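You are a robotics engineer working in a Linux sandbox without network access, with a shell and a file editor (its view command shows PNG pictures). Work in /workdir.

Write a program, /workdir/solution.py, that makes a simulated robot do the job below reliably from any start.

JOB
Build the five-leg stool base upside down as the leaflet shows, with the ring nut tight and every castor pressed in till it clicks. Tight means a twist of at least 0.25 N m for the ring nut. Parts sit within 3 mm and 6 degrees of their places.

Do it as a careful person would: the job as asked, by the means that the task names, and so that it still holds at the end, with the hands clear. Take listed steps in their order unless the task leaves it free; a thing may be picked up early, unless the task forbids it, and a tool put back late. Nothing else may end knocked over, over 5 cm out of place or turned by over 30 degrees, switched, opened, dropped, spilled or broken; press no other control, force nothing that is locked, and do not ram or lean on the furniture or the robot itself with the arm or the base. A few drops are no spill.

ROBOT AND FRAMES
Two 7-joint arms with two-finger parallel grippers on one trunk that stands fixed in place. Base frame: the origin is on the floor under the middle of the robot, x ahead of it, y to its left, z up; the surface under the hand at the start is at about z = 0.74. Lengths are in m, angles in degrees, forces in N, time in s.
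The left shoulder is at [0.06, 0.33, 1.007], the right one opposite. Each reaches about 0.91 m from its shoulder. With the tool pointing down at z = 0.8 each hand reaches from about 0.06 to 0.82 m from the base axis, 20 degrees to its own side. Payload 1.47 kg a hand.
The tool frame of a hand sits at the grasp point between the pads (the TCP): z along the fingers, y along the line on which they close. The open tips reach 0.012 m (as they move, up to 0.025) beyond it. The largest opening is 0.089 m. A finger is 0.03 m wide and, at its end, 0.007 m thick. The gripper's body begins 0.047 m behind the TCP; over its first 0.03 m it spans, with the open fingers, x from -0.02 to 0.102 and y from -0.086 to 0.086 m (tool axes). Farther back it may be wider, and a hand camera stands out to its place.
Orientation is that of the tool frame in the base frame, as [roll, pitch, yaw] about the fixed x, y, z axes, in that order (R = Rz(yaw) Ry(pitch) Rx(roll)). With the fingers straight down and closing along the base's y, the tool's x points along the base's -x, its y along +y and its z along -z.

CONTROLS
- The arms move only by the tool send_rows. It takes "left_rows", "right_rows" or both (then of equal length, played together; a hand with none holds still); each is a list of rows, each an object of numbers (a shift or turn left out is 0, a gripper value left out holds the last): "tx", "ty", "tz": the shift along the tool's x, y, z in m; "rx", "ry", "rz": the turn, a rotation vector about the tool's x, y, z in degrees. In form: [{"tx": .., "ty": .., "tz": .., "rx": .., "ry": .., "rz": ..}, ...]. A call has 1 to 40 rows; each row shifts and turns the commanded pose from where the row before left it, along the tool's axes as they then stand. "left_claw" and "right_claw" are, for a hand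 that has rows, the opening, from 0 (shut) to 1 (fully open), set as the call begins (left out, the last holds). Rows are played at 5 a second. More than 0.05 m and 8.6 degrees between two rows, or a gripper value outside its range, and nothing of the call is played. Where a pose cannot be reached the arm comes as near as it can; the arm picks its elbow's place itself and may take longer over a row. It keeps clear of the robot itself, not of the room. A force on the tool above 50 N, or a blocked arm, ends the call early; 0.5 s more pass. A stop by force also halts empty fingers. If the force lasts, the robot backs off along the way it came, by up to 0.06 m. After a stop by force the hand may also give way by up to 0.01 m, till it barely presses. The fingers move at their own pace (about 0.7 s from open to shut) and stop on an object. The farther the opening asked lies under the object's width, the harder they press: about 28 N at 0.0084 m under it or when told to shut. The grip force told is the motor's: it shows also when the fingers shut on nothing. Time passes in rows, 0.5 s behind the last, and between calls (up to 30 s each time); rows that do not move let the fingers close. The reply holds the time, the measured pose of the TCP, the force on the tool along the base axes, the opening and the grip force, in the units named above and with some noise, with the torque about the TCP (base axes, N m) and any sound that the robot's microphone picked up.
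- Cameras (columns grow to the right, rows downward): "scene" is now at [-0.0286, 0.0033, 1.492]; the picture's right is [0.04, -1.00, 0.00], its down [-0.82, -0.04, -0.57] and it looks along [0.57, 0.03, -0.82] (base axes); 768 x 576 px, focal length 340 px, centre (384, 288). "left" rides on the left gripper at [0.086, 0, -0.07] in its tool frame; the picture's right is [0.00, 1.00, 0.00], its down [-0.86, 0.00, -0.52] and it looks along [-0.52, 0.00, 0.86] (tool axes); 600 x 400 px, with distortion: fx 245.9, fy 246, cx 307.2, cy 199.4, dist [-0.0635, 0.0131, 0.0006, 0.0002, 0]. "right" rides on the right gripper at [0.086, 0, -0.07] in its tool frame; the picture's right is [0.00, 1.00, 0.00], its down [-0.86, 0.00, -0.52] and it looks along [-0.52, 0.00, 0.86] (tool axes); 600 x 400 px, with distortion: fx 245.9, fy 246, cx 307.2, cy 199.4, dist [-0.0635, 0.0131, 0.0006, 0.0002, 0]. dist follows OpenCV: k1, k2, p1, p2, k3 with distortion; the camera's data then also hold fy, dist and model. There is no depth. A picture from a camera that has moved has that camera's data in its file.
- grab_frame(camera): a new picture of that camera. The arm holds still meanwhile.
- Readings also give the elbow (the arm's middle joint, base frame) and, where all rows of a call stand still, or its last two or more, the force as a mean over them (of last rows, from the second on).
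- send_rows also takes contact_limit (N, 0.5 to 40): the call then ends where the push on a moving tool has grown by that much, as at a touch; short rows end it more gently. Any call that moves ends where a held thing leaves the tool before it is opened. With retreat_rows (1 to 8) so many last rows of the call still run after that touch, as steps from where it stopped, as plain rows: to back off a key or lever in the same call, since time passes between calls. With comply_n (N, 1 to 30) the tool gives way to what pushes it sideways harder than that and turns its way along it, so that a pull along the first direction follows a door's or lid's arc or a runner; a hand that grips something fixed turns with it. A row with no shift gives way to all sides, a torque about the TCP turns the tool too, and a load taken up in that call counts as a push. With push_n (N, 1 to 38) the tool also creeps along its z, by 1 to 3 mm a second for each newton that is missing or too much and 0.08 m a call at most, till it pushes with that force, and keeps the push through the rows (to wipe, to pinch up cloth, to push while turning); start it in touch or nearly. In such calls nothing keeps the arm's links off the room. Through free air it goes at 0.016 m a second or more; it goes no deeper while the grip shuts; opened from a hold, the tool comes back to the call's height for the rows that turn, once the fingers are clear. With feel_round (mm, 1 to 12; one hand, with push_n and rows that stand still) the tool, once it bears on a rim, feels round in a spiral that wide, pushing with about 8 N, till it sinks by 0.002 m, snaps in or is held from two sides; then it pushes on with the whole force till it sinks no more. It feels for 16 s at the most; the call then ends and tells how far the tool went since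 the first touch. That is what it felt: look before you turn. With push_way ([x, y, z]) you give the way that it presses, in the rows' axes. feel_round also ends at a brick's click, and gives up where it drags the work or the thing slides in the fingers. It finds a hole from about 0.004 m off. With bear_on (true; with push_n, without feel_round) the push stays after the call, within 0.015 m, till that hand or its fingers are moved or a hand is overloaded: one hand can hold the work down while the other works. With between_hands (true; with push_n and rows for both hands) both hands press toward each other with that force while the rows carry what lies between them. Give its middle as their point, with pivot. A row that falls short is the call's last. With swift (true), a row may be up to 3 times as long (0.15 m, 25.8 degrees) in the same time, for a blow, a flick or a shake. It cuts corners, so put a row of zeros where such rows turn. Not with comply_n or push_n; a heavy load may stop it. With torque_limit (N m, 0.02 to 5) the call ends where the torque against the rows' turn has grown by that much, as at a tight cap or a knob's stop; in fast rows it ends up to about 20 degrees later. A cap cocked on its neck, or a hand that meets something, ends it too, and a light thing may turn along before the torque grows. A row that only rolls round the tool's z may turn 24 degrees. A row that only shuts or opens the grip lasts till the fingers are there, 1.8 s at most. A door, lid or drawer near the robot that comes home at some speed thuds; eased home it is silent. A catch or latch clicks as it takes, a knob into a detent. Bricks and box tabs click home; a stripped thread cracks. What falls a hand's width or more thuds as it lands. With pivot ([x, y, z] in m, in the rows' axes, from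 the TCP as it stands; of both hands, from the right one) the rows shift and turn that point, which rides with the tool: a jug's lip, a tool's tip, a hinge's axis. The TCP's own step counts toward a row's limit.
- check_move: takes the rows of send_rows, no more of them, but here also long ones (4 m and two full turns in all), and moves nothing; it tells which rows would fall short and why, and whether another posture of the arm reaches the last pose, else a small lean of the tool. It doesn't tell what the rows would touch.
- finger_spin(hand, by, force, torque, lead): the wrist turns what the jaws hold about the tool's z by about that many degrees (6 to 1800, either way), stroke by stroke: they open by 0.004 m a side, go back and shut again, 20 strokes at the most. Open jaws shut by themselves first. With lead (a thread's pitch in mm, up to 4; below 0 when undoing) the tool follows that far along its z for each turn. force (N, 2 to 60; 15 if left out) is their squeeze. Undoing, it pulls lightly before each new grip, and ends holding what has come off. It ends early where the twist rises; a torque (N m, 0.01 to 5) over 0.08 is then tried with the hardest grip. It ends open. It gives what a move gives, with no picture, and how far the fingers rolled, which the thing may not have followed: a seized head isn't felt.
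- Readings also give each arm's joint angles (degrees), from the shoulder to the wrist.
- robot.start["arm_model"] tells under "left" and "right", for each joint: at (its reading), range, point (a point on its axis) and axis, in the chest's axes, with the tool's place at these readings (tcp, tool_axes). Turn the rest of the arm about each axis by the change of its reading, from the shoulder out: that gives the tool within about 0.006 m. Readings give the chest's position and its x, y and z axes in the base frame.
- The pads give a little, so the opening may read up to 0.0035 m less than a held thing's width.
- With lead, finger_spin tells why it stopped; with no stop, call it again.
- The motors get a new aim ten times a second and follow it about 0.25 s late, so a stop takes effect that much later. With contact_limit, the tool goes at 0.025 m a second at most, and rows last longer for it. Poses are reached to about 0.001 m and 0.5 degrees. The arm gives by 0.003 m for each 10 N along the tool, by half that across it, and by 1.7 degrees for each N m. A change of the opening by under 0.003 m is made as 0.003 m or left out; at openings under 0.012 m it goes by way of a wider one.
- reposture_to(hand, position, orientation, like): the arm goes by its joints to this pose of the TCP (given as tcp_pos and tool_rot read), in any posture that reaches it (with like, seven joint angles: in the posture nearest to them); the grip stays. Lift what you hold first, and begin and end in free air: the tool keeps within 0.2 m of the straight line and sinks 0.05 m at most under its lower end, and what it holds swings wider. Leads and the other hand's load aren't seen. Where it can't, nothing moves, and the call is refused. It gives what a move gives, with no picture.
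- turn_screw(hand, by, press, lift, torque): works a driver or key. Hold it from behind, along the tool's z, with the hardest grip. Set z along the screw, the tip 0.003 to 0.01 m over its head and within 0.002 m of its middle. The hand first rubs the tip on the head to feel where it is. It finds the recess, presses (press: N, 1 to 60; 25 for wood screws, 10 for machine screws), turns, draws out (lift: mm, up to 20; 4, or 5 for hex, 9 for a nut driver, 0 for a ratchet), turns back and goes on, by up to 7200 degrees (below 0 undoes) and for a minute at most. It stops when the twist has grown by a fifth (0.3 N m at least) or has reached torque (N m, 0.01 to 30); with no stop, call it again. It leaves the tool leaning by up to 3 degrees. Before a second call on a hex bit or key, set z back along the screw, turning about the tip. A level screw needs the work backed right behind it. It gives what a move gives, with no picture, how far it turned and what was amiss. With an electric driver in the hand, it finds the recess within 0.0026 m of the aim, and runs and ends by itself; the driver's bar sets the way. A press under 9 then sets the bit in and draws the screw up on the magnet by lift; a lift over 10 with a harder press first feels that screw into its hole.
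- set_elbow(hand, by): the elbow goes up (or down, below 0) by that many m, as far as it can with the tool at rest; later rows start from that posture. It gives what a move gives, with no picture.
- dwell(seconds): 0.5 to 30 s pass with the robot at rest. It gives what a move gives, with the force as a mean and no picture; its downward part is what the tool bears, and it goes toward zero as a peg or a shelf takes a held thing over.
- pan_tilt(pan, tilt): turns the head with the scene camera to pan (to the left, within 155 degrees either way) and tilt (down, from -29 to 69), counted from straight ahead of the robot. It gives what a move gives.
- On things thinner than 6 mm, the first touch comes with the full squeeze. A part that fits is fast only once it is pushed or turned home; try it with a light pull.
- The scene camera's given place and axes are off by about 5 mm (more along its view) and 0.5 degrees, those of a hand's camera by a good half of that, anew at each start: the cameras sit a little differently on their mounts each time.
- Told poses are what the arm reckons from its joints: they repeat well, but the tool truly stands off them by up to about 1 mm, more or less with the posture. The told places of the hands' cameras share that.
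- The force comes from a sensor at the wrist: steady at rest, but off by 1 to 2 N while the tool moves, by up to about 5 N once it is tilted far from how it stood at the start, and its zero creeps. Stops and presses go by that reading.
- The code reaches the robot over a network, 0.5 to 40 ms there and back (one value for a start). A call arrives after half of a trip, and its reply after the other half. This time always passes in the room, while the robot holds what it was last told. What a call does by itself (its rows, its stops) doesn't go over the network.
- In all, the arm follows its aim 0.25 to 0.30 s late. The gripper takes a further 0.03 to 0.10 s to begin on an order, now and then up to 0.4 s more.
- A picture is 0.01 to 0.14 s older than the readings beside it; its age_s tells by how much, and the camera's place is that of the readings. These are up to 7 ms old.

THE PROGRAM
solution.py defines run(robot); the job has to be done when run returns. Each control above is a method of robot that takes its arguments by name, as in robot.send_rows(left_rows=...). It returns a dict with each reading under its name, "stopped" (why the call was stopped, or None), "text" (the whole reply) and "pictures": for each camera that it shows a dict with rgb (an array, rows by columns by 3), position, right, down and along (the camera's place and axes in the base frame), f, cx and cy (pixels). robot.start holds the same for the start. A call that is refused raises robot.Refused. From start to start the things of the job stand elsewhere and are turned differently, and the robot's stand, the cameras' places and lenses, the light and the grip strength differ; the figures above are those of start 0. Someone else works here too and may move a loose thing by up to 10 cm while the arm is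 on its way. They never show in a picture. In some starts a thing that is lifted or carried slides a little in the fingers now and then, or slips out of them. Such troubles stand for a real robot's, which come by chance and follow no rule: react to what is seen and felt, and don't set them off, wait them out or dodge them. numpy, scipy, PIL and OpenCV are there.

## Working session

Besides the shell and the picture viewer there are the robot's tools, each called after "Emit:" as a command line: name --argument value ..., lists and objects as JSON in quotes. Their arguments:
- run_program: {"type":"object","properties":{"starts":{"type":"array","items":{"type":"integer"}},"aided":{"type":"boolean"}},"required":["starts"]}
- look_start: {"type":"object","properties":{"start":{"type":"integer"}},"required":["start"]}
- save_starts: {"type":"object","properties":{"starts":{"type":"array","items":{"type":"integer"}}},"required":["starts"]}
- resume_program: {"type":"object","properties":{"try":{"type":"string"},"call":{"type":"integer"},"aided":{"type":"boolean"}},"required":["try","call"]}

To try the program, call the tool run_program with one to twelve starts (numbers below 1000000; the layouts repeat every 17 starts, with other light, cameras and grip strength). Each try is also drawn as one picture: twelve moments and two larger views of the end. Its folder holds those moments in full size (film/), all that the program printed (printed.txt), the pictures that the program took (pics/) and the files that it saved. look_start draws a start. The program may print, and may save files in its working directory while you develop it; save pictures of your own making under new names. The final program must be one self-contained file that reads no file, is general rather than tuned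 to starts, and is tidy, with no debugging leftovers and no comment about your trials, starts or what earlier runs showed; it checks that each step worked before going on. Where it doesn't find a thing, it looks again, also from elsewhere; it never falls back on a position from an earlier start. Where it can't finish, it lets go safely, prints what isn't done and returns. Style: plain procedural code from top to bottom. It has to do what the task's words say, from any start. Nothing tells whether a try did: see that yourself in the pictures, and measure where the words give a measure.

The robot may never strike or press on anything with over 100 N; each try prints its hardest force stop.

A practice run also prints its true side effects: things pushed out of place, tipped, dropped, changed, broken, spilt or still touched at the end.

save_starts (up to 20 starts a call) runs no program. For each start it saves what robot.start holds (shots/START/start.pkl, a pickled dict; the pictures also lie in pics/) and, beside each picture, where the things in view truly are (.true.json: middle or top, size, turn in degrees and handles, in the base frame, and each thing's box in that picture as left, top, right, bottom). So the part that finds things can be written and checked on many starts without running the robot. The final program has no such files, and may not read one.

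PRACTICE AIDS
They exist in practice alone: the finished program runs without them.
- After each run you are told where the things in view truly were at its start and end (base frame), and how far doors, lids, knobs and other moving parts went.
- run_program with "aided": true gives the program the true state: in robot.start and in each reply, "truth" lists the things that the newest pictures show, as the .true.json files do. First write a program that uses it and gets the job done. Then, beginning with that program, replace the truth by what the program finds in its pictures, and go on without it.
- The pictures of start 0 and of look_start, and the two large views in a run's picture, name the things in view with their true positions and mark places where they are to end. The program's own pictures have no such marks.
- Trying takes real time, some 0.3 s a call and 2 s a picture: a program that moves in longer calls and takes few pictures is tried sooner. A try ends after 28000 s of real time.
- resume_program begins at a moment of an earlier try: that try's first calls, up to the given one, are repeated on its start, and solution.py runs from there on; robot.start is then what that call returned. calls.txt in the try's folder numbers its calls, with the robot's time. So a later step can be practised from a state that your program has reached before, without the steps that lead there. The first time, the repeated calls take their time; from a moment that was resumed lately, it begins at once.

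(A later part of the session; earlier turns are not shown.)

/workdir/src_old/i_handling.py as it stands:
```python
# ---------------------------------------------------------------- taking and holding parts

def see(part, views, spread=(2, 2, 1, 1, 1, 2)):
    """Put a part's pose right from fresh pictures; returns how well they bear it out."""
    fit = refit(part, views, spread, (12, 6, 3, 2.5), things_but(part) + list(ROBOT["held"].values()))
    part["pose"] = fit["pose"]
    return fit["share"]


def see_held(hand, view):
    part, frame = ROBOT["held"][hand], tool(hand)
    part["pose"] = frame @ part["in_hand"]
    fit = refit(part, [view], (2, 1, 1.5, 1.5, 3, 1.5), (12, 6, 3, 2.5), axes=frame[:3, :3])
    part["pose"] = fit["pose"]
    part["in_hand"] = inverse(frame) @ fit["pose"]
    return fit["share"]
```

```bash
cd /workdir; cat src/i_handling.py
```

```text
# ---------------------------------------------------------------- taking and placing parts

# How high over its place a part is held while it is lined up.
LOOK_FROM = {"hub": 0.03, "leg": 0.043, "plate": 0.036, "nut": 0.02, "insert": 0.023, "castor": 0.06}
PLAY = (0.3, 0.3, 0.2, 0.1, 0.1, 1.5)
NEARBY = [np.eye(4), turn(Z, 2.3), turn(Z, -2.3), shift(0.004), shift(-0.004), shift(0, 0.004), shift(0, -0.004)]


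def fit_together(part, views, *extra):
    """A part fitted to fresh pictures together with what is fitted to it, and with extra riders."""
    riders = [(rider, PLAY) for rider in riders_of(part) if all(rider is not more for more, _ in extra)] + list(extra)
    spread = (3, 3, 1, 0.4, 0.4, 3) if part["kind"] == "castor" else (3, 3, 2, 4, 4, 4)
    if part["firm"]:
        spread = (3, 3, 0.05, 0.02, 0.02, 1 if part["state"] == "built" else 3)
    return refit(part, views, spread, CLOSE_UP, things_but(part, *(rider for rider, _ in riders)), riders=riders)


def see(part, views):
    """Put a part's pose right from fresh pictures; False where they don't show it at or near its place."""
    before, best = part["pose"], {"share": 0}
    for start in NEARBY if views else []:
        move(part, before @ start)
        fit = fit_together(part, views)
        if fit["share"] > best["share"] + 0.04:
            best = fit
        if best["share"] > 0.45:
            break
    move(part, best["pose"] if best["share"] > 0.33 else before)
    return best["share"] > 0.33


def shows(view, points):
    """The share of these points (base frame) that neither a hand nor its load hides."""
    return np.mean(~behind_hands(view, points) & ~behind_parts(camera_of(view)[:3, 3], points, view["load"]))


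def ring(frame, radius):
    return np.array([(frame @ turn(Z, angle) @ shift(radius))[:3, 3] for angle in ROUND])


def see_held(hand, view):
    """Find how a part sits in the fingers; if it has slid, look for it farther from where it was gripped."""
    part, frame = ROBOT["held"][hand], tool(hand)
    loosely = part["grasp"]["use"] == "fetch"
    spread = (2, 2, 2, 6, 6, 6) if loosely else (1.2, 1, 1.5, 1, 2, 1)
    if part["kind"] == "castor" and not loosely and shows(view, ring(frame @ part["in_hand"] @ shift(z=0.008), 0.0075)) < 0.4:
        spread = (1.2, 1, 1.5, 0.5, 0.4, 0.5)

    def fitted(slide):
        guess = {"kind": part["kind"], "pose": frame @ slide @ part["gripped"]}
        return refit(guess, [{**view, "load": []}], spread, CLOSE_UP, axes=frame[:3, :3])

    fit = fitted(np.eye(4))
    if fit["share"] < 0.42:
        slides = [shift(x, 0, z) for x in (-0.004, 0, 0.004) for z in (-0.004, 0, 0.004, 0.008)]
        if loosely:
            slides = [turn(X, roll) @ turn(Z, yaw) for roll in (-20, 0, 20) for yaw in (-20, 0, 20)]
        slid = max((fitted(slide @ turn(Y, pitch)) for slide in slides for pitch in range(-30, 31, 10)),
                   key=lambda trial: trial["share"])
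        if slid["share"] > fit["share"] + 0.06:
            fit, part["gripped"] = slid, inverse(frame) @ slid["pose"]
    if fit["share"] > 0.2:
        part["in_hand"] = inverse(frame) @ fit["pose"]
    part["pose"] = frame @ part["in_hand"]
    return fit["share"] > 0.2


def approach(hand, target, width):
    """Bring the open hand to a short way before a grasp; False where there is no way."""
    if other(hand) not in ROBOT["held"]:
        park(other(hand))
    set_opening(hand, width)
    return travel(hand, target @ shift(z=-0.075), target)


def close_in(hand, target):
    """The last part of the way to a grasp, ready to stop at a touch; then the fingers shut."""
    glide(hand, target @ shift(z=-0.045))
    glide(hand, target, contact_limit=5)
    require(length(tool(hand)[:3, 3] - target[:3, 3]) < 0.004, f"the {hand} hand met something")
    set_opening(hand, 0)


def back_off(hand, width):
    set_opening(hand, width)
    glide(hand, tool(hand) @ shift(z=-0.065))


def grip(hand, part, grasp):
    """Shut a hand on a part; False where the arm has no way to it."""
    part["shunned"].append((hand, part["pose"] @ grasp["pose"]))
    if not approach(hand, part["pose"] @ grasp["pose"], grasp["open"]):
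        return False
    views, points = [look(hand)], hand_points(grasp["open"])
    require(see(part, views), f"the {part['kind']} is not where it was")
    target = part["pose"] @ grasp["pose"]
    for thing in without(loose_parts(), part):
        if gap_to([thing], apply(target, points)).min() < 0.012:
            see(thing, views)
    if clearance(target[None], points, things_but(part))[0] < -0.001:
        return False
    close_in(hand, target)
    least = 0.6 * grasp["width"] if grasp["use"] == "fetch" else grasp["width"] - 0.005
    require(least < opening(hand) < grasp["open"] - 0.005, f"the {part['kind']} was not gripped well")
    in_hand = inverse(tool(hand)) @ part["pose"]
    miss = (in_hand - inverse(grasp["pose"]))[:3, 3]
    if opening(hand) < grasp["width"] + 0.003:
        in_hand = shift(miss[0], 0, miss[2]) @ inverse(grasp["pose"])
    part.update(grasp=grasp, gripped=in_hand, in_hand=in_hand, shunned=[], firm=False)
    ROBOT["held"][hand] = part
    return True


def pick(hand, part, grasp):
    """Take a part from where it lies or from the other hand; False where the arm has no way to it."""
    giver = holder_of(part)
    if not grip(hand, part, grasp):
        return False
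    if giver:
        del ROBOT["held"][giver]
        back_off(giver, 0.06)
        park(giver)
    else:
        axis = part["pose"][:3, 2] if part["pose"][2, 2] > 0.85 and part["kind"] == "castor" else Z
        glide(hand, shift(*0.03 * axis) @ tool(hand), step=0.008)
        glide(hand, shift(z=0.04) @ tool(hand))
    require(opening(hand) > 0.005, f"the {part['kind']} slipped out")
    return True


def tool_over(hand, place, height):
    return shift(z=height) @ pose_of(place) @ inverse(ROBOT["held"][hand]["in_hand"])


def offset_from(hand, place):
    """Where the held part stands from its place."""
    return (tool(hand) @ ROBOT["held"][hand]["in_hand"] - pose_of(place))[:3, 3]


def hover(hand, place):
    """Carry the held part to a little over its place; False where there is no way."""
    if other(hand) not in ROBOT["held"]:
        park(other(hand))
    height = max(0.055, 0.025 + LOOK_FROM[ROBOT["held"][hand]["kind"]] * bool(place["base"]))
    return travel(hand, tool_over(hand, place, 0 if place["giver"] else height), tool_over(hand, place, 0))


def carry(hand, places):
    """Carry the held part to the easiest of these places that there is a way to."""
    return next((place for place in by_ease(hand, places)[:12] if hover(hand, place)), None)


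def line_up(hand, place):
    """Put the held part in line over its seat, by what the hand's camera shows of both."""
    part, base, height = ROBOT["held"][hand], place["base"], LOOK_FROM[ROBOT["held"][hand]["kind"]]
    for attempt in range(4):
        view = look(hand)
        require(see_held(hand, view), f"the {part['kind']} does not show in the {hand} hand")
        hidden = part["kind"] == "castor" and shows(view, ring(pose_of(place) @ shift(z=0.024), 0.0116)) < 0.5
        if (hidden or not see(base, [view])) and attempt == 0:
            require(see(base, look_around(hand, pose_of(place)[:3, 3], 0.26, 2)), f"the {base['kind']} has moved")
            require(hover(hand, place), f"there is no free way for the {hand} arm")
        offset = offset_from(hand, place)
        if length(offset[:2]) < 0.0006 and offset[2] < height + 0.003:
            return
        glide(hand, tool_over(hand, place, height))


def lower(hand, place, beyond):
    """Lower the part till it touches or is beyond its seat by so much; where it catches early, feel for the hole."""
    part = ROBOT["held"][hand]
    entered, near, force = (0.021, 0.005, 15) if part["kind"] == "castor" else (0.005, 0.003, 7)
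    if part["kind"] == "castor":
        glide(hand, tool_over(hand, place, 0.03))
    glide(hand, tool_over(hand, place, -beyond), step=0.004, contact_limit=5, comply_n=2)
    for attempt in range(3):
        if offset_from(hand, place)[2] > (0.01 if attempt == 2 else entered):
            play(hand, [{}] * 5, push_n=8, feel_round=4, push_way=(-tool(hand)[2, :3]).tolist())
        if offset_from(hand, place)[2] > near:
            down = shift(z=-offset_from(hand, place)[2] - beyond)
            glide(hand, down @ tool(hand), step=0.004, contact_limit=force, comply_n=2)
    require(offset_from(hand, place)[2] < 2 * near, f"the {part['kind']} did not go in")


def bear_down(hand, force):
    """Push down in short steps, giving way sideways, till it clicks, slides or the force is there; then ease off."""
    start, zero, sent = tool(hand)[:3, 3], reading(hand, "contact_force"), np.zeros(3)
    ROBOT["heard"] = ""
    for _ in range(18):
        push = reading(hand, "contact_force") - zero
        if "snap" in ROBOT["heard"] or push[2] > force or start[2] - tool(hand)[2, 3] > 0.014:
            break
        step = np.append(push[:2] / 6000, -np.clip((force - push[2]) / 3500, 0.0025, 0.008))
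        glide(hand, shift(*step) @ tool(hand), step=0.002)
        sent += step
    glide(hand, shift(*(tool(hand)[:3, 3] - start - sent)) @ tool(hand), step=0.005)


def tamp(part, top, force):
    """Press down on a point of a part with the fingertips; returns how far over that point they came to rest."""
    frames = [pose((part["pose"] @ grasp["pose"])[:3, :3], top) for grasp in GRASPS[part["kind"]] if grasp["use"] == "fit"]
    frames = np.array([frame @ shift(0.015 * np.sign(round(frame[2, 0], 1)), 0, -tip_reach(0.014)) for frame in frames])
    cost = effort(frames, 0.014, things_but(part)) + [[length(tool(hand)[:3, 3] - top) > 0.15] for hand in HANDS]
    for side, best in zip(*np.unravel_index(np.argsort(cost, None)[:6], cost.shape)):
        hand, frame = HANDS[side], frames[best]
        if np.isfinite(cost[side, best]) and approach(hand, frame, 0.014):
            glide(hand, shift(z=0.015) @ frame)
            glide(hand, shift(z=-0.005) @ frame, step=0.002, contact_limit=4)
            bear_down(hand, force)
            height = tool(hand)[2, 3] - frame[2, 3]
            glide(hand, shift(z=0.06) @ frame)
            return height
    raise Failed(f"the {part['kind']} cannot be pressed down")


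def let_go(hand):
    part = ROBOT["held"].pop(hand)
    part["pose"] = tool(hand) @ part["in_hand"]
    back_off(hand, part["grasp"]["open"] + 0.002)


def put(hand, place):
    """Set the part that hovers over a place down there; one that is held out for the other hand stays."""
    part = ROBOT["held"][hand]
    see_held(hand, look(hand))
    if place["giver"]:
        return
    glide(hand, tool_over(hand, place, 0.025))
    glide(hand, tool_over(hand, place, -0.012), step=0.003, contact_limit=3)
    let_go(hand)
    part.update(pose=pose_of(place), firm=part["kind"] != "castor" and pose_of(place)[2, 2] > 0.999)
    part["stops"].append(part["pose"])
    if not (part["firm"] and see(part, [look(hand)])):
        hunt(part)


def bring(part, goals):
    """Get a part over one of the goals, by stopovers if need be: the hand that holds it, and the goal."""
    for _ in range(10):
        chosen = plan(part, goals)
        if not chosen:
            make_room(part, goals)
            continue
        hand, grasp, stops = chosen
        if pick(hand, part, grasp):
            place = carry(hand, goals + stops) or carry(hand, stopovers(part))
            require(place, f"there is no place for the {part['kind']}")
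            if any(place is goal for goal in goals):
                return hand, place
            put(hand, place)
    raise Failed(f"the {part['kind']} cannot be brought to its place")


def ease_of(part):
    """The least effort of taking a part, with a stopover counted in where the grasp cannot fit it."""
    grasps = GRASPS[part["kind"]]
    return (pick_efforts(part, grasps, things_but(part)) + STOP_COST * ~used_to(grasps, "fit")).min()


def make_room(part, goals):
    """Move aside the loose part that is most in the way."""
    skin = MODELS[part["kind"]]["skin"][:200]
    points = np.vstack([apply(part["pose"], skin), apply(pose_of(goals[0]), skin)])
    loose = without(loose_parts(), part)
    gaps = [gap_to([thing], points, 0.1).min() + np.isinf(ease_of(thing)) for thing in loose]
    require(min(gaps, default=1) < 0.08, f"the {part['kind']} is out of reach")
    put_aside(loose[int(np.argmin(gaps))])


def put_aside(part):
    """Lay a part down away from where it is and from where the legs are to go."""
    ghosts = [{"kind": "leg", "pose": parts_of("hub")[0]["pose"] @ seat} for seat in LEG_SEATS]
    places = table_places(part, things_but() + ghosts)
    require(places and plan(part, places), f"the {part['kind']} is in the way")
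    put(*bring(part, places))


def find_stool():
    """See that the hub stands where it was; if not, find it anew, by its legs once it has some."""
    hub = parts_of("hub")[0]
    before, legs = hub["pose"], parts_of("leg", state="built")
    if not legs:
        return hunt(hub)
    for leg in legs:
        move(leg, before @ leg["seat"])
    views = look_around(nearer_hand(before[:3, 3]), before[:3, 3], 0.3, 3)
    if see(hub, views):
        return
    views += look_everywhere()
    for leg in find(whole_table(views), "leg", 5, parts_of(*BOARDS)):
        move(hub, min((leg["pose"] @ inverse(seat) for seat in LEG_SEATS), key=lambda frame: turn_between(frame, before)))
        if see(hub, best_views(views, hub["pose"][:3, 3], 3)):
            return
    move(hub, before)
    raise Failed("the stool is not to be found")


def recover(part, thoroughly):
    """After a mishap: draw the hands back, set down what they hold, and find the stool and the part again."""
    hub, lost = parts_of("hub")[0], [part] + without(ROBOT["held"].values(), part)
    for hand in HANDS:
        if hand in ROBOT["held"] and opening(hand) < 0.005:
            held = ROBOT["held"].pop(hand)
            held["pose"] = tool(hand) @ held["in_hand"]
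        if hand not in ROBOT["held"] and tool(hand)[2, 3] < ROOM["table"] + 0.2:
            back_off(hand, max(opening(hand) + 0.012, 0.04))
    for hand in list(ROBOT["held"]):
        if glide(hand, shift(z=0.05) @ tool(hand), step=0.005, contact_limit=15):
            let_go(hand)
    if not holder_of(hub):
        find_stool()
    for hand, held in list(ROBOT["held"].items()):
        place = carry(hand, table_places(held, things_but()))
        require(place, f"there is no place for the {held['kind']}")
        put(hand, place)
        lost = without(lost, held)
    for thing in without(lost, hub):
        if thing["state"] == "loose":
            hunt(thing)
    if thoroughly:
        look_again()
```

```bash
cd /workdir; cat src/j_job.py; cat dev_common.py
```

```text
# ---------------------------------------------------------------- the survey

COUNTS = {"tray": 1, "board": 1, "hub": 1, "plate": 1, "nut": 1, "leg": 5, "insert": 5, "castor": 5}


def guess_room(view):
    """The table's front edge and the wall at its right, roughly, from the head's first picture."""
    xs, ys = np.arange(0.12, 1.2, 0.003), np.arange(-0.75, 0.8, 0.003)
    spots = pixels(view, apply(inverse(camera_of(view)), grid_of(xs, ys, ROOM["table"])))
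    image = np.log(sample(view["rgb"].astype(np.float32), spots).mean(2) + 10)
    step = np.median(ndimage.gaussian_filter1d(image[:, (ys > -0.15) & (ys < 0.3)], 1, axis=0, order=1), axis=1)
    front = xs[(xs < 0.5) & (step >= min(0.08, step[xs < 0.5].max()))][-1]
    crease = np.median(ndimage.gaussian_filter1d(image[(xs > front + 0.02) & (xs < front + 0.75)], 2.5, order=2), axis=0)
    ROOM.update(front=front, wall=ys[np.argmax(crease * (ys < -0.42))] + 0.012,
                leaflet=shift(front + 0.44, 0.05, ROOM["table"]) @ turn(Y, 30))


def measure_room(volume):
    """The front edge, the wall and the leaflet, from the pictures of the whole table."""
    edges = volume["paints"][PAINTS.index("edge"), 0]
    xs, ys = (low + VOXEL * np.arange(size) for low, size in zip(volume["low"], edges.shape))
    across = np.median(edges[:, (ys > -0.2) & (ys < 0.4)], 1) * (np.abs(xs - ROOM["front"]) < 0.03)
    along = np.median(edges[(xs > ROOM["front"]) & (xs < ROOM["front"] + 0.5)], 0) * (np.abs(ys - ROOM["wall"]) < 0.03)
    if across.max() > 40:
        ROOM["front"] = xs[across > across.max() / 2][-1] - 0.004
    if along.max() > 20:
        ROOM["wall"] = ys[along > along.max() / 2].mean() + 0.006
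    frames = [frame for _, frame in guesses(volume, "leaflet") if frame[0, 3] > ROOM["front"] + 0.35]
    if frames:
        leaflet = {"kind": "leaflet", "pose": frames[0]}
        ROOM["leaflet"] = refit(leaflet, volume["views"], (10, 10, 1, 0.2, 1, 3), (16, 10, 6, 3))["pose"]


def note_parts(volume, *kinds):
    """Add the parts of these kinds that are still missing, as far as the pictures show them."""
    for kind in kinds:
        if len(parts_of(kind)) < COUNTS[kind]:
            ROOM["parts"] += find(volume, kind, COUNTS[kind] - len(parts_of(kind)), things_but())


def missing_kinds():
    return [kind for kind, count in COUNTS.items() if len(parts_of(kind)) < count]


def look_for_missing(views):
    """Look more closely at one stretch of the table after another while parts are missing."""
    for x, y in ((0.1, ROOM["wall"] + 0.12), (0.38, ROOM["wall"] + 0.12), (0.42, -0.15), (0.1, -0.1),
                 (0.42, 0.45), (0.12, 0.5), (0.3, 0.15)):
        if missing_kinds():
            point = np.array([ROOM["front"] + x, y, ROOM["table"]])
            views = views + look_around(nearer_hand(point), point, 0.3, 3)
            note_parts(paint_volume(views, point[:2] - 0.22, point[:2] + 0.22), *missing_kinds())


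def survey():
    """Find the room and the hub, learn from the hub how the cameras sit, then find the other parts."""
    for _ in range(4):
        ROOM["parts"] = []
        views = look_everywhere()
        volume = whole_table(views)
        measure_room(volume)
        note_parts(volume, "hub")
        for hub in parts_of("hub"):
            close = [look_around(hand, middle_of(hub), 0.23, 4) for hand in HANDS]
            if all(pictures and calibrate(pictures, hub) for pictures in close):
                note_found(hub, level_fit(hub, close[0] + close[1], []))
                calibrate(views[-1:], hub)
                views += close[0] + close[1]
                note_parts(whole_table(views), *COUNTS)
                look_for_missing(views)
                return
    raise Failed("the hub is not to be found")


# ---------------------------------------------------------------- the steps

def choose_site():
    """Where to build: clear of other things, on the table, and with every socket in easy reach."""
    sites = np.array([shift(x, y, ROOM["table"]) @ turn(Z, yaw) for x in ROOM["front"] + np.arange(0.16, 0.32, 0.01)
                      for y in np.arange(-0.08, 0.2, 0.01) for yaw in range(0, 72, 6)])
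    points = apply(sites, np.array([(seat @ shift(x, 0, 0.008))[:3, 3] for seat in LEG_SEATS
                                    for x in np.linspace(0.02, 0.2024, 10)]))
    sockets = points[:, 9::10]

    def short(values, least, scale):
        return (np.maximum(0, least - values) / scale) ** 2

    cost = short(gap_to(parts_of(*BOARDS), points).min(1), 0.034, 0.005)
    cost += short(sockets[..., 0].min(1), ROOM["front"] + 0.005, 0.012)
    cost += short(room_gap(sockets + 0.12 * Z).min(1), 0.11, 0.025)
    for part in parts_of("plate", "nut", "insert", "castor"):
        cost += np.minimum(8, short(gap_to([part], points, 0.05).min(1), 0.045, 0.008))
    cost += short(gap_to(parts_of("leg"), sites[:, :3, 3] + 0.01 * Z, 0.1), 0.09, 0.005)
    reaches = [length((sockets - shoulder(hand))[..., :2]) for hand in HANDS]
    left, right = (short(0.66, reach, 0.08) + short(0.76, reach, 0.02) + short(reach, 0.34, 0.06) for reach in reaches)
    cost += np.minimum(left + 1.5, right).sum(1)
    best = np.argsort(cost)[:180:3]
    seats = (sites[best, None] @ np.array(LEG_SEATS) @ CASTOR_SEAT).reshape(-1, 4, 4)
    pressing = efforts(seats, PRESSING, parts_of(*BOARDS)).min((0, 2)).reshape(-1, 5)
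    return sites[best[np.argmin(cost[best] + np.minimum(pressing, 50).sum(1))]]


def persist(step, part):
    """Do a step with a part, and try again after a mishap."""
    for attempt in range(7):
        try:
            if attempt:
                recover(part, attempt in (2, 5))
            return step(part)
        except Failed as trouble:
            print(f"Trouble: {trouble}.")
            part["mishaps"] += 1
    raise Failed(f"the {part['kind']} could not be fitted")


def next_part(kind):
    """The loose part of this kind that is easiest to take; legs that lie in the way come first."""
    if len(parts_of(kind)) == COUNTS[kind] == 1:
        return parts_of(kind)[0]
    if not parts_of(kind, state="loose"):
        note_parts(whole_table(look_everywhere()), kind)
        look_for_missing([])
    loose, ghosts = parts_of(kind, state="loose"), [{"kind": "leg", "pose": pose_of(slot)} for slot in free_slots()]
    require(loose, f"no {kind} is to be found")

    def trouble(part):
        return min(ease_of(part), 20) + 200 * gap_to(ghosts, apply(part["pose"], MODELS[kind]["skin"][:200]), 0.03).min()

    return min(loose, key=trouble) if loose[1:] else loose[0]


def free_slots():
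    hub = parts_of("hub")[0]
    slots = [place_at(seat, hub) for seat in LEG_SEATS]
    return [slot for slot in slots if all(leg["kind"] != "leg" or turn_between(leg["pose"], pose_of(slot)) > 30
                                          for leg in riders_of(hub))]


def leg_for(part):
    """The leg for an insert or castor: where it stands already, else the farthest, or after a mishap the nearest."""
    def rank(leg):
        socket = (leg["pose"] @ SOCKET)[:3, 3]
        reach = length(socket - shoulder("right"))
        return length((part["pose"][:3, 3] - socket)[:2]) > 0.012, reach if part["mishaps"] else -reach

    return min((leg for leg in parts_of("leg") if all(rider["kind"] != part["kind"] for rider in riders_of(leg))), key=rank)


def any_way_round(seat, base):
    return [place_at(seat @ turn(Z, angle), base) for angle in ROUND]


def height_over_seat(hand, part, place):
    """How far a part that was let go stands over its seat, by the pictures; inf where they don't show it."""
    views = [look(hand)]
    for _ in range(2):
        fits = []
        for height in (0, 0.005, 0.01):
            part["pose"] = shift(z=height) @ pose_of(place)
            fits.append(fit_together(place["base"], views, (part, (0.3, 0.3, 3, 0.3, 0.3, 1.5)))["riders"][-1])
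        fit = max(fits, key=lambda fit: fit["share"])
        if fit["share"] > 0.33:
            height = fit["pose"][2, 3] - pose_of(place)[2, 3]
            part["pose"] = shift(z=height) @ pose_of(place)
            return height
        views = look_around(hand, pose_of(place)[:3, 3], 0.24, 2) or views
    part["pose"] = pose_of(place)
    return np.inf


def seat_under(part, places, height):
    """The place, if any, at which the part already stands, up to height over it."""
    def holds(place):
        miss = (part["pose"] - pose_of(place))[:3, 3]
        return length(miss[:2]) < 0.005 and -0.015 < miss[2] < height and turn_between(part["pose"], pose_of(place)) < 10

    return next(filter(holds, places), None)


def note_built(part, place):
    part.update(pose=pose_of(place), base=place["base"], seat=place["seat"], state="built", firm=True)


def set_hub(hub):
    site = choose_site()
    put(*bring(hub, [place_at(site @ turn(Z, 72 * k)) for k in range(5)]))
    require(length((hub["pose"] - site)[:3, 3]) < 0.01, "the hub is not at its place")


def drop_in(part, seats, allowed, beyond):
    """Lower a part till it is so far beyond one of its seats, let go, and see that it lies there; returns the seat."""
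    place = seat_under(part, seats, allowed)
    if not place:
        goals = [{**seat, "seat": seat["seat"] @ shift(z=max(0, -beyond))} for seat in seats]
        hand, goal = bring(part, goals)
        line_up(hand, goal)
        lower(hand, goal, max(0, beyond))
        let_go(hand)
        place = next(seat for seat, above in zip(seats, goals) if above is goal)
        require(height_over_seat(hand, part, place) < allowed, f"the {part['kind']} does not lie in its place")
    return place


def fit_leg(leg):
    def gap(slot, things):
        return gap_to(things, apply(pose_of(slot), MODELS["leg"]["skin"][:400])).min()

    others = without(loose_parts(), leg)
    while all(gap(slot, others) < 0.006 for slot in free_slots()):
        put_aside(min(others, key=lambda thing: gap(free_slots()[0], [thing])))
    note_built(leg, drop_in(leg, [slot for slot in free_slots() if gap(slot, others) >= 0.006], 0.003, 0.004))


def fit_plate(plate):
    note_built(plate, drop_in(plate, any_way_round(shift(z=0.046), parts_of("hub")[0]), 0.004, 0.004))


def start_nut(nut):
    note_built(nut, drop_in(nut, any_way_round(shift(z=0.068), parts_of("hub")[0]), 0.004, 0.001))


def steady(legs, degrees, hands, room=0.0):
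    """Shut a hand round the outer half of one of these legs, swinging it in its slot; returns that hand.

    Room may be left round the hub's axis for the other hand.
    """
    swung = shift(0.015) @ turn(Z, degrees) @ shift(-0.015)
    grasps = [{**grasp, "open": grasp["open"] + 0.016} for grasp in GRASPS["leg"] if grasp["use"] == "carry"]
    cost = efforts([leg["pose"] @ swung for leg in legs], grasps, things_but(*legs))
    cost[[hand not in hands for hand in HANDS]] = np.inf
    for k, grasp in enumerate(grasps):
        points = apply(LEG_SEATS[0] @ grasp["pose"], np.vstack([hand_points(0.03), [(-0.05, 0, -0.3), (0.05, 0, -0.3)]]))
        cost[..., k] -= 2 * grasp["cost"]
        if length(points[points[:, 2] > 0.085, :2]).min() < room or grasp["pose"][0, 3] < 0.09:
            cost[..., k] = np.inf
    for side, which, best in zip(*np.unravel_index(np.argsort(cost, None)[:6], cost.shape)):
        hand, leg, grasp = HANDS[side], legs[which], grasps[best]
        if np.isfinite(cost[side, which, best]) and approach(hand, leg["pose"] @ swung @ grasp["pose"], grasp["open"]):
            require(see(leg, [look(hand)]), "a leg is not where it was")
            close_in(hand, leg["pose"] @ swung @ grasp["pose"])
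            require(opening(hand) > 0.02, "the leg was not gripped")
            move(leg, leg["pose"] @ swung)
            return hand
    raise Failed("a leg cannot be held")


def screw_nut(nut):
    """One hand holds a leg at the end of its play while the other turns the nut down till it is tight."""
    hub, hand = nut["base"], nearer_hand(nut["pose"][:3, 3])
    legs = [leg for leg in parts_of("leg") if leg["pose"][1, 0] * ROBOT["arm"][hand]["side"] > 0.2]
    helper = steady(legs, 2.2, [other(hand)], 0.125)
    depth = GRASPS["nut"][0]["pose"][2, 3]
    heading = heading_of(hub["pose"][:3, 3] - shoulder(hand)) + 120

    def start(rise):
        return downward((*hub["pose"][:2, 3], nut["pose"][2, 3] + depth + rise), heading)

    set_opening(hand, 0.07)
    go(hand, start(0.06), start(0))
    close_in(hand, start(0))
    for _ in range(16):
        require(abs(opening(hand) - 0.055) < 0.004, "the nut was not gripped")
        before = tool(hand)[2, 3]
        stopped = play(hand, [{"rz": 6}] * 40, push_n=2, torque_limit=0.2)
        nut["pose"] = shift(z=tool(hand)[2, 3] - before) @ nut["pose"]
        if stopped and twist_up(hand):
            break
        set_opening(hand, 0.07)
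        require(swing(hand, start(0), postures_for(hand, start(0)[None], near=joints(hand))[0][0]), "the wrist is stuck")
        set_opening(hand, 0)
    else:
        raise Failed("the nut does not get tight")
    back_off(hand, 0.07)
    back_off(helper, 0.055)
    require(height_over_seat(hand, nut, place_at(shift(z=0.062), hub)) < 0.003, "the nut is not down on the plate")


def twist_up(hand):
    """Turn on in small steps till the wrist keeps a twist well over the one asked for."""
    twists = []
    for _ in range(10):
        play(hand, [{"rz": 1}] * 2 + [{}] * 3)
        twists.append(reading(hand, "wrist_torque")[2])
        if min(twists[-2:]) > 0.4 and twists[1:]:
            return True
    return False


def fit_insert(insert):
    """Let an insert drop into its socket, and press it down if it stays high."""
    place = drop_in(insert, any_way_round(INSERT_SEAT, leg_for(insert)), 0.013, -0.01)
    if (insert["pose"] - pose_of(place))[2, 3] > 0.0025:
        require(tamp(insert, pose_of(place)[:3, 3] + 0.0311 * Z, 8) < 0.003, "the insert does not go down")
    note_built(insert, place)


SWIVELS = np.arange(-180, 181, 15)


def swivel_efforts(castor, seat):
    """For each hand, swivel and grasp: the effort of turning a castor in its socket till it trails outward."""
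    cost = efforts([pose_of(seat) @ turn(Z, angle) for angle in SWIVELS], PRESSING, things_but(castor))
    for half in (cost[:, 12:], cost[:, 12::-1]):
        half[:] = np.maximum.accumulate(half, axis=1)
    return cost + np.abs(SWIVELS)[:, None] / 90


def swivel(castor, seat):
    """Grip a castor that stands in its socket, and turn it till it trails outward; returns the hand."""
    angle = heading_of((inverse(pose_of(seat)) @ castor["pose"])[:3, 0])
    castor.update(pose=pose_of(seat) @ shift(z=0.0015) @ turn(Z, angle), firm=True)
    cost = swivel_efforts(castor, seat)[:, np.abs(SWIVELS - angle).argmin()]
    for side, best in zip(*np.unravel_index(np.argsort(cost, None)[:4], cost.shape)):
        hand = HANDS[side]
        if np.isfinite(cost[side, best]) and grip(hand, castor, PRESSING[best]):
            rest = heading_of((inverse(tool(hand) @ castor["in_hand"]) @ pose_of(seat))[:3, 0])
            rest, count = (rest + angle + 180) % 360 - 180 - angle, int(abs(angle) / 6) + 2
            row = dict(zip(("rx", "ry", "rz"), (tool(hand)[2, :3] * rest / count).tolist()))
            play(hand, [row] * count + [{}], pivot=castor["in_hand"][:3, 3].tolist())
            require(turn_between(tool(hand) @ castor["in_hand"], pose_of(seat)) < 5, "the castor did not turn")
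            return hand
    raise Failed("the castor cannot be turned")


def press_home(hand, castor, seat):
    """Press a castor down till it clicks: in the grip, or with the fingertips if it slides there."""
    bear_down(hand, 27)
    let_go(hand)
    castor["pose"] = pose_of(seat)
    if "snap" not in ROBOT["heard"]:
        tamp(castor, (pose_of(seat) @ WHEEL)[:3, 3] + 0.025 * Z, 36)
    require("snap" in ROBOT["heard"], "the castor did not click")


def fit_castor(castor):
    """Stand a castor in its socket, turn it to trail outward if it doesn't, and press it till it clicks."""
    if not castor["firm"] and not castor["stops"]:
        hunt(castor)
    seat = place_at(CASTOR_SEAT, leg_for(castor))
    goals = [seat] + [place_at(CASTOR_SEAT @ turn(Z, angle), seat["base"], STOP_COST + cost, ("fit", "carry"))
                      for angle, cost in zip(SWIVELS, swivel_efforts(castor, seat).min((0, 2))) if np.isfinite(cost)]
    place = seat_under(castor, goals[1:], 0.01)
    if not place:
        hand, place = bring(castor, goals)
        line_up(hand, place)
        lower(hand, place, 0.0)
        if place is not seat:
            let_go(hand)
    if place is not seat:
        hand = swivel(castor, seat)
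    press_home(hand, castor, seat)
    note_built(castor, seat)


def crooked_legs(hub):
    """The legs that have swung in their slots, each with the degrees by which it has."""
    centre = hub["pose"][:3, 3] + 0.03 * Z
    views = look_around(nearer_hand(centre), centre, 0.31, 4)
    for leg in parts_of("leg"):
        move(leg, hub["pose"] @ leg["seat"])
    require(see(hub, views), "the stool is not where it was")
    crooked = []
    for leg, fit in zip(riders_of(hub), fit_together(hub, views)["riders"]):
        if leg["kind"] == "leg":
            require(fit["share"] > 0.25, "a leg does not show in its slot")
            crooked.append((leg, heading_of((inverse(leg["pose"]) @ fit["pose"])[:3, 0])))
            move(leg, fit["pose"])
    return [(leg, degrees) for leg, degrees in crooked if abs(degrees) > 0.8]


def straighten_legs(hub):
    """The legs have some play in their slots: bring those that have swung back to the middle of it."""
    for _ in range(3):
        crooked = crooked_legs(hub)
        if not crooked:
            return
        for leg, degrees in crooked:
            back_off(steady([leg], -degrees, HANDS), 0.055)


def give_up():
    """Set down whatever is still held, gently."""
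    for hand in list(ROBOT["held"]):
        glide(hand, shift(z=ROOM["table"] - tool(hand)[2, 3]) @ tool(hand), step=0.005, contact_limit=4)
        let_go(hand)


def begin(robot):
    ROBOT.update(link=robot, now=robot.start, mount={camera: np.eye(4) for camera in (*HANDS, "scene")})
    learn_arms(robot.start)
    guess_room(make_view("scene", robot.start["pictures"]["scene"]))
    travel("left", rest_pose("left"))
    park("right")
    park("left")


def steps():
    """The leaflet's steps, each with the kind of part that it is about."""
    return ([(set_hub, "hub")] + [(fit_leg, "leg")] * 5 + [(fit_plate, "plate"), (start_nut, "nut"), (screw_nut, "nut")]
            + [(straighten_legs, "hub")] + [(fit_insert, "insert")] * 5 + [(fit_castor, "castor")] * 5
            + [(straighten_legs, "hub")])


def run(robot):
    try:
        begin(robot)
        survey()
        for step, kind in steps():
            persist(step, next_part(kind))
        print("The stool base is built.")
    except Failed as trouble:
        print(f"Not done: {trouble}.")
        give_up()
    for hand in HANDS:
        travel(hand, rest_pose(hand))
import pickle, json, glob, sys, time, os, traceback
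for f in sorted(glob.glob(SRC+'/[a-z]_*.py')): exec(compile(open(f).read(),f,'exec'))
DEV={'calls':0,'pics':0,'log':open('dev.txt','w',1),'t0':time.time()}
def dlog(*a): print(f"[{DEV['calls']} t{ROBOT['now']['t']:.0f}]",*a,file=DEV['log'])
def r1(x,k=1000): return np.round(np.asarray(x)*k,1).tolist()
def six(T): return r1(T[:3,3])+r1(Rotation.from_matrix(T[:3,:3]).as_rotvec(degrees=True),1)
def dsix(A,B): return r1(B[:3,3]-A[:3,3])+r1(Rotation.from_matrix(B[:3,:3]@A[:3,:3].T).as_rotvec(degrees=True),1)
_command=command
def command(name,**a):
    DEV['calls']+=1
    if ROBOT['now']['t']>2300: raise RuntimeError('too long')
    try: r=_command(name,**a)
    except ROBOT['link'].Refused as e: dlog('    REFUSED',name,str(e)[:200]); raise
    if name=='grab_frame':
        DEV['pic']=r['pictures'][a['camera']]; DEV['truth']=r.get('truth'); return r
    h=a.get('hand') or ('left' if 'left_rows' in a else 'right')
    extra={k:(np.round(v,2).tolist()) for k,v in a.items() if not k.endswith('rows') and k not in('hand','like','position','orientation')}
    txt=' | '.join(l for l in r['text'].split('\n') if not l.startswith(('left','right','t:','chest','head ')))
    if DEV.get('verbose') and a.get(h+'_rows',[{}])[0] and r['%s_contact_force'%h][2]>3 or r.get('stopped') or name not in('send_rows','reposture_to') or any(k in a for k in('contact_limit','push_n','comply_n','torque_limit')) or 'heard' in r['text'] or 'short' in txt:
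        dlog('     ',name if name!='send_rows' else '',h,extra,'F',r1(reading(h,'contact_force'),1),'w',r1(opening(h)),'z',r1(tool(h)[2,3]),'Tz',reading(h,'wrist_torque')[2],txt[:200])
    if name=='reposture_to':
        d=np.abs(np.array(a['like'])-reading(h,'joint angles')).max()
        if d>8: dlog('      POSTURE off by',round(d),h,r1(a['like'],1),r1(reading(h,'joint angles'),1))
    return r
_make_view=make_view
def make_view(camera,picture):
    v=_make_view(camera,picture); v['call']=DEV['calls']; return v
def gam(rgb,g=0.7): return (255*(rgb[:,:,::-1]/255.)**g).astype(np.uint8)
def shot(view,parts,name='',s=1.5):
    im=cv2.resize(gam(view['rgb']),None,fx=s,fy=s,interpolation=cv2.INTER_CUBIC); cam=camera_of(view)
    for k,part in enumerate(parts):
        T=inverse(cam)@part['pose']; pts,_=seen_edges(view,part['kind'],T,[p for p in parts if p is not part])
        for u in (pixels(view,apply(T,pts))+.5)*s-.5: cv2.circle(im,(int(u[0]*8),int(u[1]*8)),6,((0,0,255),(0,255,0),(255,0,0))[min(k,2)],-1,cv2.LINE_AA,3)
    cv2.putText(im,f"{view['call']} {name}",(5,20),0,.7,(0,255,255),2); cv2.imwrite(f"o{view['call']:04d}{name}.jpg",im)
def slim(v): return {k:x for k,x in v.items() if k not in('paints','slopes')}
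def fat(v):
    smooth=cv2.GaussianBlur(v['rgb'].astype(np.float32),(0,0),0.7); v['slopes']=[np.rint(cv2.Sobel(smooth,cv2.CV_32F,dx,1-dx,scale=2)).astype(np.int16) for dx in (1,0)]; return v
def state(): return (DEV['calls'],ROOM,{k:ROBOT[k] for k in ROBOT if k not in('link','now')},{k:x for k,x in ROBOT['now'].items() if k not in('pictures','truth')})
def checkpoint(name): pickle.dump(state(),open(f'ck_{name}.pkl','wb'))
def restore(robot,path):
    n,room,rob,_=pickle.load(open(path,'rb')); DEV['calls']=n; ROOM.update(room); ROBOT.update(rob); ROBOT['link']=robot; ROBOT['now']=robot.start
def case(name,part,views): pickle.dump((state(),[k for k,p in enumerate(ROOM['parts']) if p is part],[slim(v) for v in views]),open(f"c{DEV['calls']:04d}{name}.pkl",'wb'))
_refit=refit
def refit(*a,**k):
    r=_refit(*a,**k); DEV['shares'].append(round(float(r["share"]),2)); DEV['last']=r; return r
DEV['shares']=[]
_see=see
def see(part,views,*a,**k):
    DEV['shares']=[]; T=part['pose']; case('see',part,views[:4]); ok=_see(part,views,*a,**k)
    dlog('    see',part['kind'],ok,DEV['shares'][:8],dsix(T,part['pose']))
    if views: shot(views[0],[part]+riders_of(part)+[p for p in ROBOT['held'].values() if p is not part],'see')
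    return ok
_see_held=see_held
def see_held(hand,view):
    DEV['shares']=[]; p=ROBOT['held'][hand]; T=p['gripped']; case('held',p,[view])
    try: return _see_held(hand,view)
    finally: dlog('    held',p['kind'],DEV['shares'][:1],max(DEV['shares']),dsix(T,p['in_hand']),'w',r1(opening(hand))); shot(view,[p],'held')
_hos=height_over_seat
def height_over_seat(hand,part,place):
    DEV['shares']=[]; r=_hos(hand,part,place); dlog('    height',part['kind'],r1(r),DEV['shares'],round(DEV['last']['riders'][-1]['share'],2)); return r
_grip=grip
def grip(hand,part,grasp):
    T=part['pose']@grasp['pose']; dlog('  grip',hand,part['kind'],r1(part['pose'][:3,3]),r1(part['pose'][2,:3],1),grasp['use'],'cost %.1f lean %.0f w %.0f'%(grasp['cost'],angle_between(T[:3,2],-Z),1000*grasp['width'])); r=_grip(hand,part,grasp); dlog('    gripped',r,'w',r1(opening(hand))); return r
_line_up=line_up
def line_up(hand,place):
    T=tool_over(hand,place,0); dlog('  line_up',(place['base'] or {}).get('kind'),r1(pose_of(place)[:3,3]),'lean %.0f cost %.1f'%(angle_between(T[:3,2],-Z),place['cost'])); _line_up(hand,place); dlog('    offset',r1(offset_from(hand,place)))
_lower=lower
def lower(hand,place,*a):
    try: _lower(hand,place,*a)
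    finally: dlog('    lowered',r1(offset_from(hand,place)))
_ff=full_fit
def full_fit(guess,views,things):
    r=_ff(guess,views,things)
    if any(guess is p for p in ROOM['parts']):
        case('hunt',guess,views); dlog('    fit',guess['kind'],len(views),round(float(r['share']),2),r1(r['pose'][2,:3],1),r.get('firm',''))
        if guess['kind']=='castor': shot(views[0],[r],'hunt')
    return r
_tamp=tamp
def tamp(part,top,force):
    r=_tamp(part,top,force); dlog('    tamp',part['kind'],r1(r)); return r
_ph=press_home
def press_home(hand,castor,seat):
    dlog('  press',r1(offset_from(hand,seat)),'turn',dsix(pose_of(seat),tool(hand)@castor['in_hand'])[3:]); DEV['verbose']=True
    try: _ph(hand,castor,seat)
    finally: DEV['verbose']=False
def traced(name):
    f=globals()[name]
    def g(*a,**k):
        if name[:4] in('fit_','set_','star','scre','stra'): checkpoint(f"{DEV['calls']:04d}{name}")
        dlog(name.upper(),*[x['kind'] for x in a if isinstance(x,dict) and 'kind' in x],'real %.0f cpu %.0f'%(time.time()-DEV['t0'],time.process_time()))
        try: return f(*a,**k)
        except Failed as e: dlog('FAILED',name,e); raise
    globals()[name]=g
for name in 'survey set_hub fit_leg fit_plate start_nut screw_nut straighten_legs fit_insert fit_castor recover hunt make_room put_aside steady swivel look_again find_stool give_up'.split():
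    if name in globals(): traced(name)
_survey=survey
def survey():
    _survey(); dlog('room',r1([ROOM['front'],ROOM['wall']]),six(ROOM['leaflet']),[six(m) for m in ROBOT['mount'].values()])
    for k in COUNTS: dlog('  ',k,*[f"{r1(middle_of(p))}/{p['share']:.2f}{'F'*p['firm']}" for p in parts_of(k)])
_crooked=crooked_legs
def crooked_legs(hub):
    r=_crooked(hub); dlog('    stool',[dsix(hub['pose']@l['seat'],l['pose'])[5] for l in parts_of('leg')],[round(float(f["share"]),2) for f in DEV['last']['riders']]); return r
_put=put
def put(hand,place):
    T=tool_over(hand,place,0); dlog('  put',r1(pose_of(place)[:3,3]),r1(pose_of(place)[2,:3],1),'lean %.0f cost %.1f'%(angle_between(T[:3,2],-Z),place['cost']),place['giver'] or ''); _put(hand,place)
_nf=note_found
def note_found(part,fit): dlog('    found',part['kind'],round(fit['share'],2),dsix(part['pose'],fit['pose']),fit.get('firm')); _nf(part,fit)
_twist=twist_up
def twist_up(hand):
    r=_twist(hand); dlog('    twist_up',r,reading(hand,'wrist_torque'),reading(other(hand),'contact_force')); return r
_run=run
def run(robot):
    try: _run(robot)
    except Exception: dlog(traceback.format_exc()); print(traceback.format_exc()[-400:])
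    import resource; dlog('END real %.0f cpu %.0f mem %d'%(time.time()-DEV['t0'],time.process_time(),resource.getrusage(0).ru_maxrss//1024))
```

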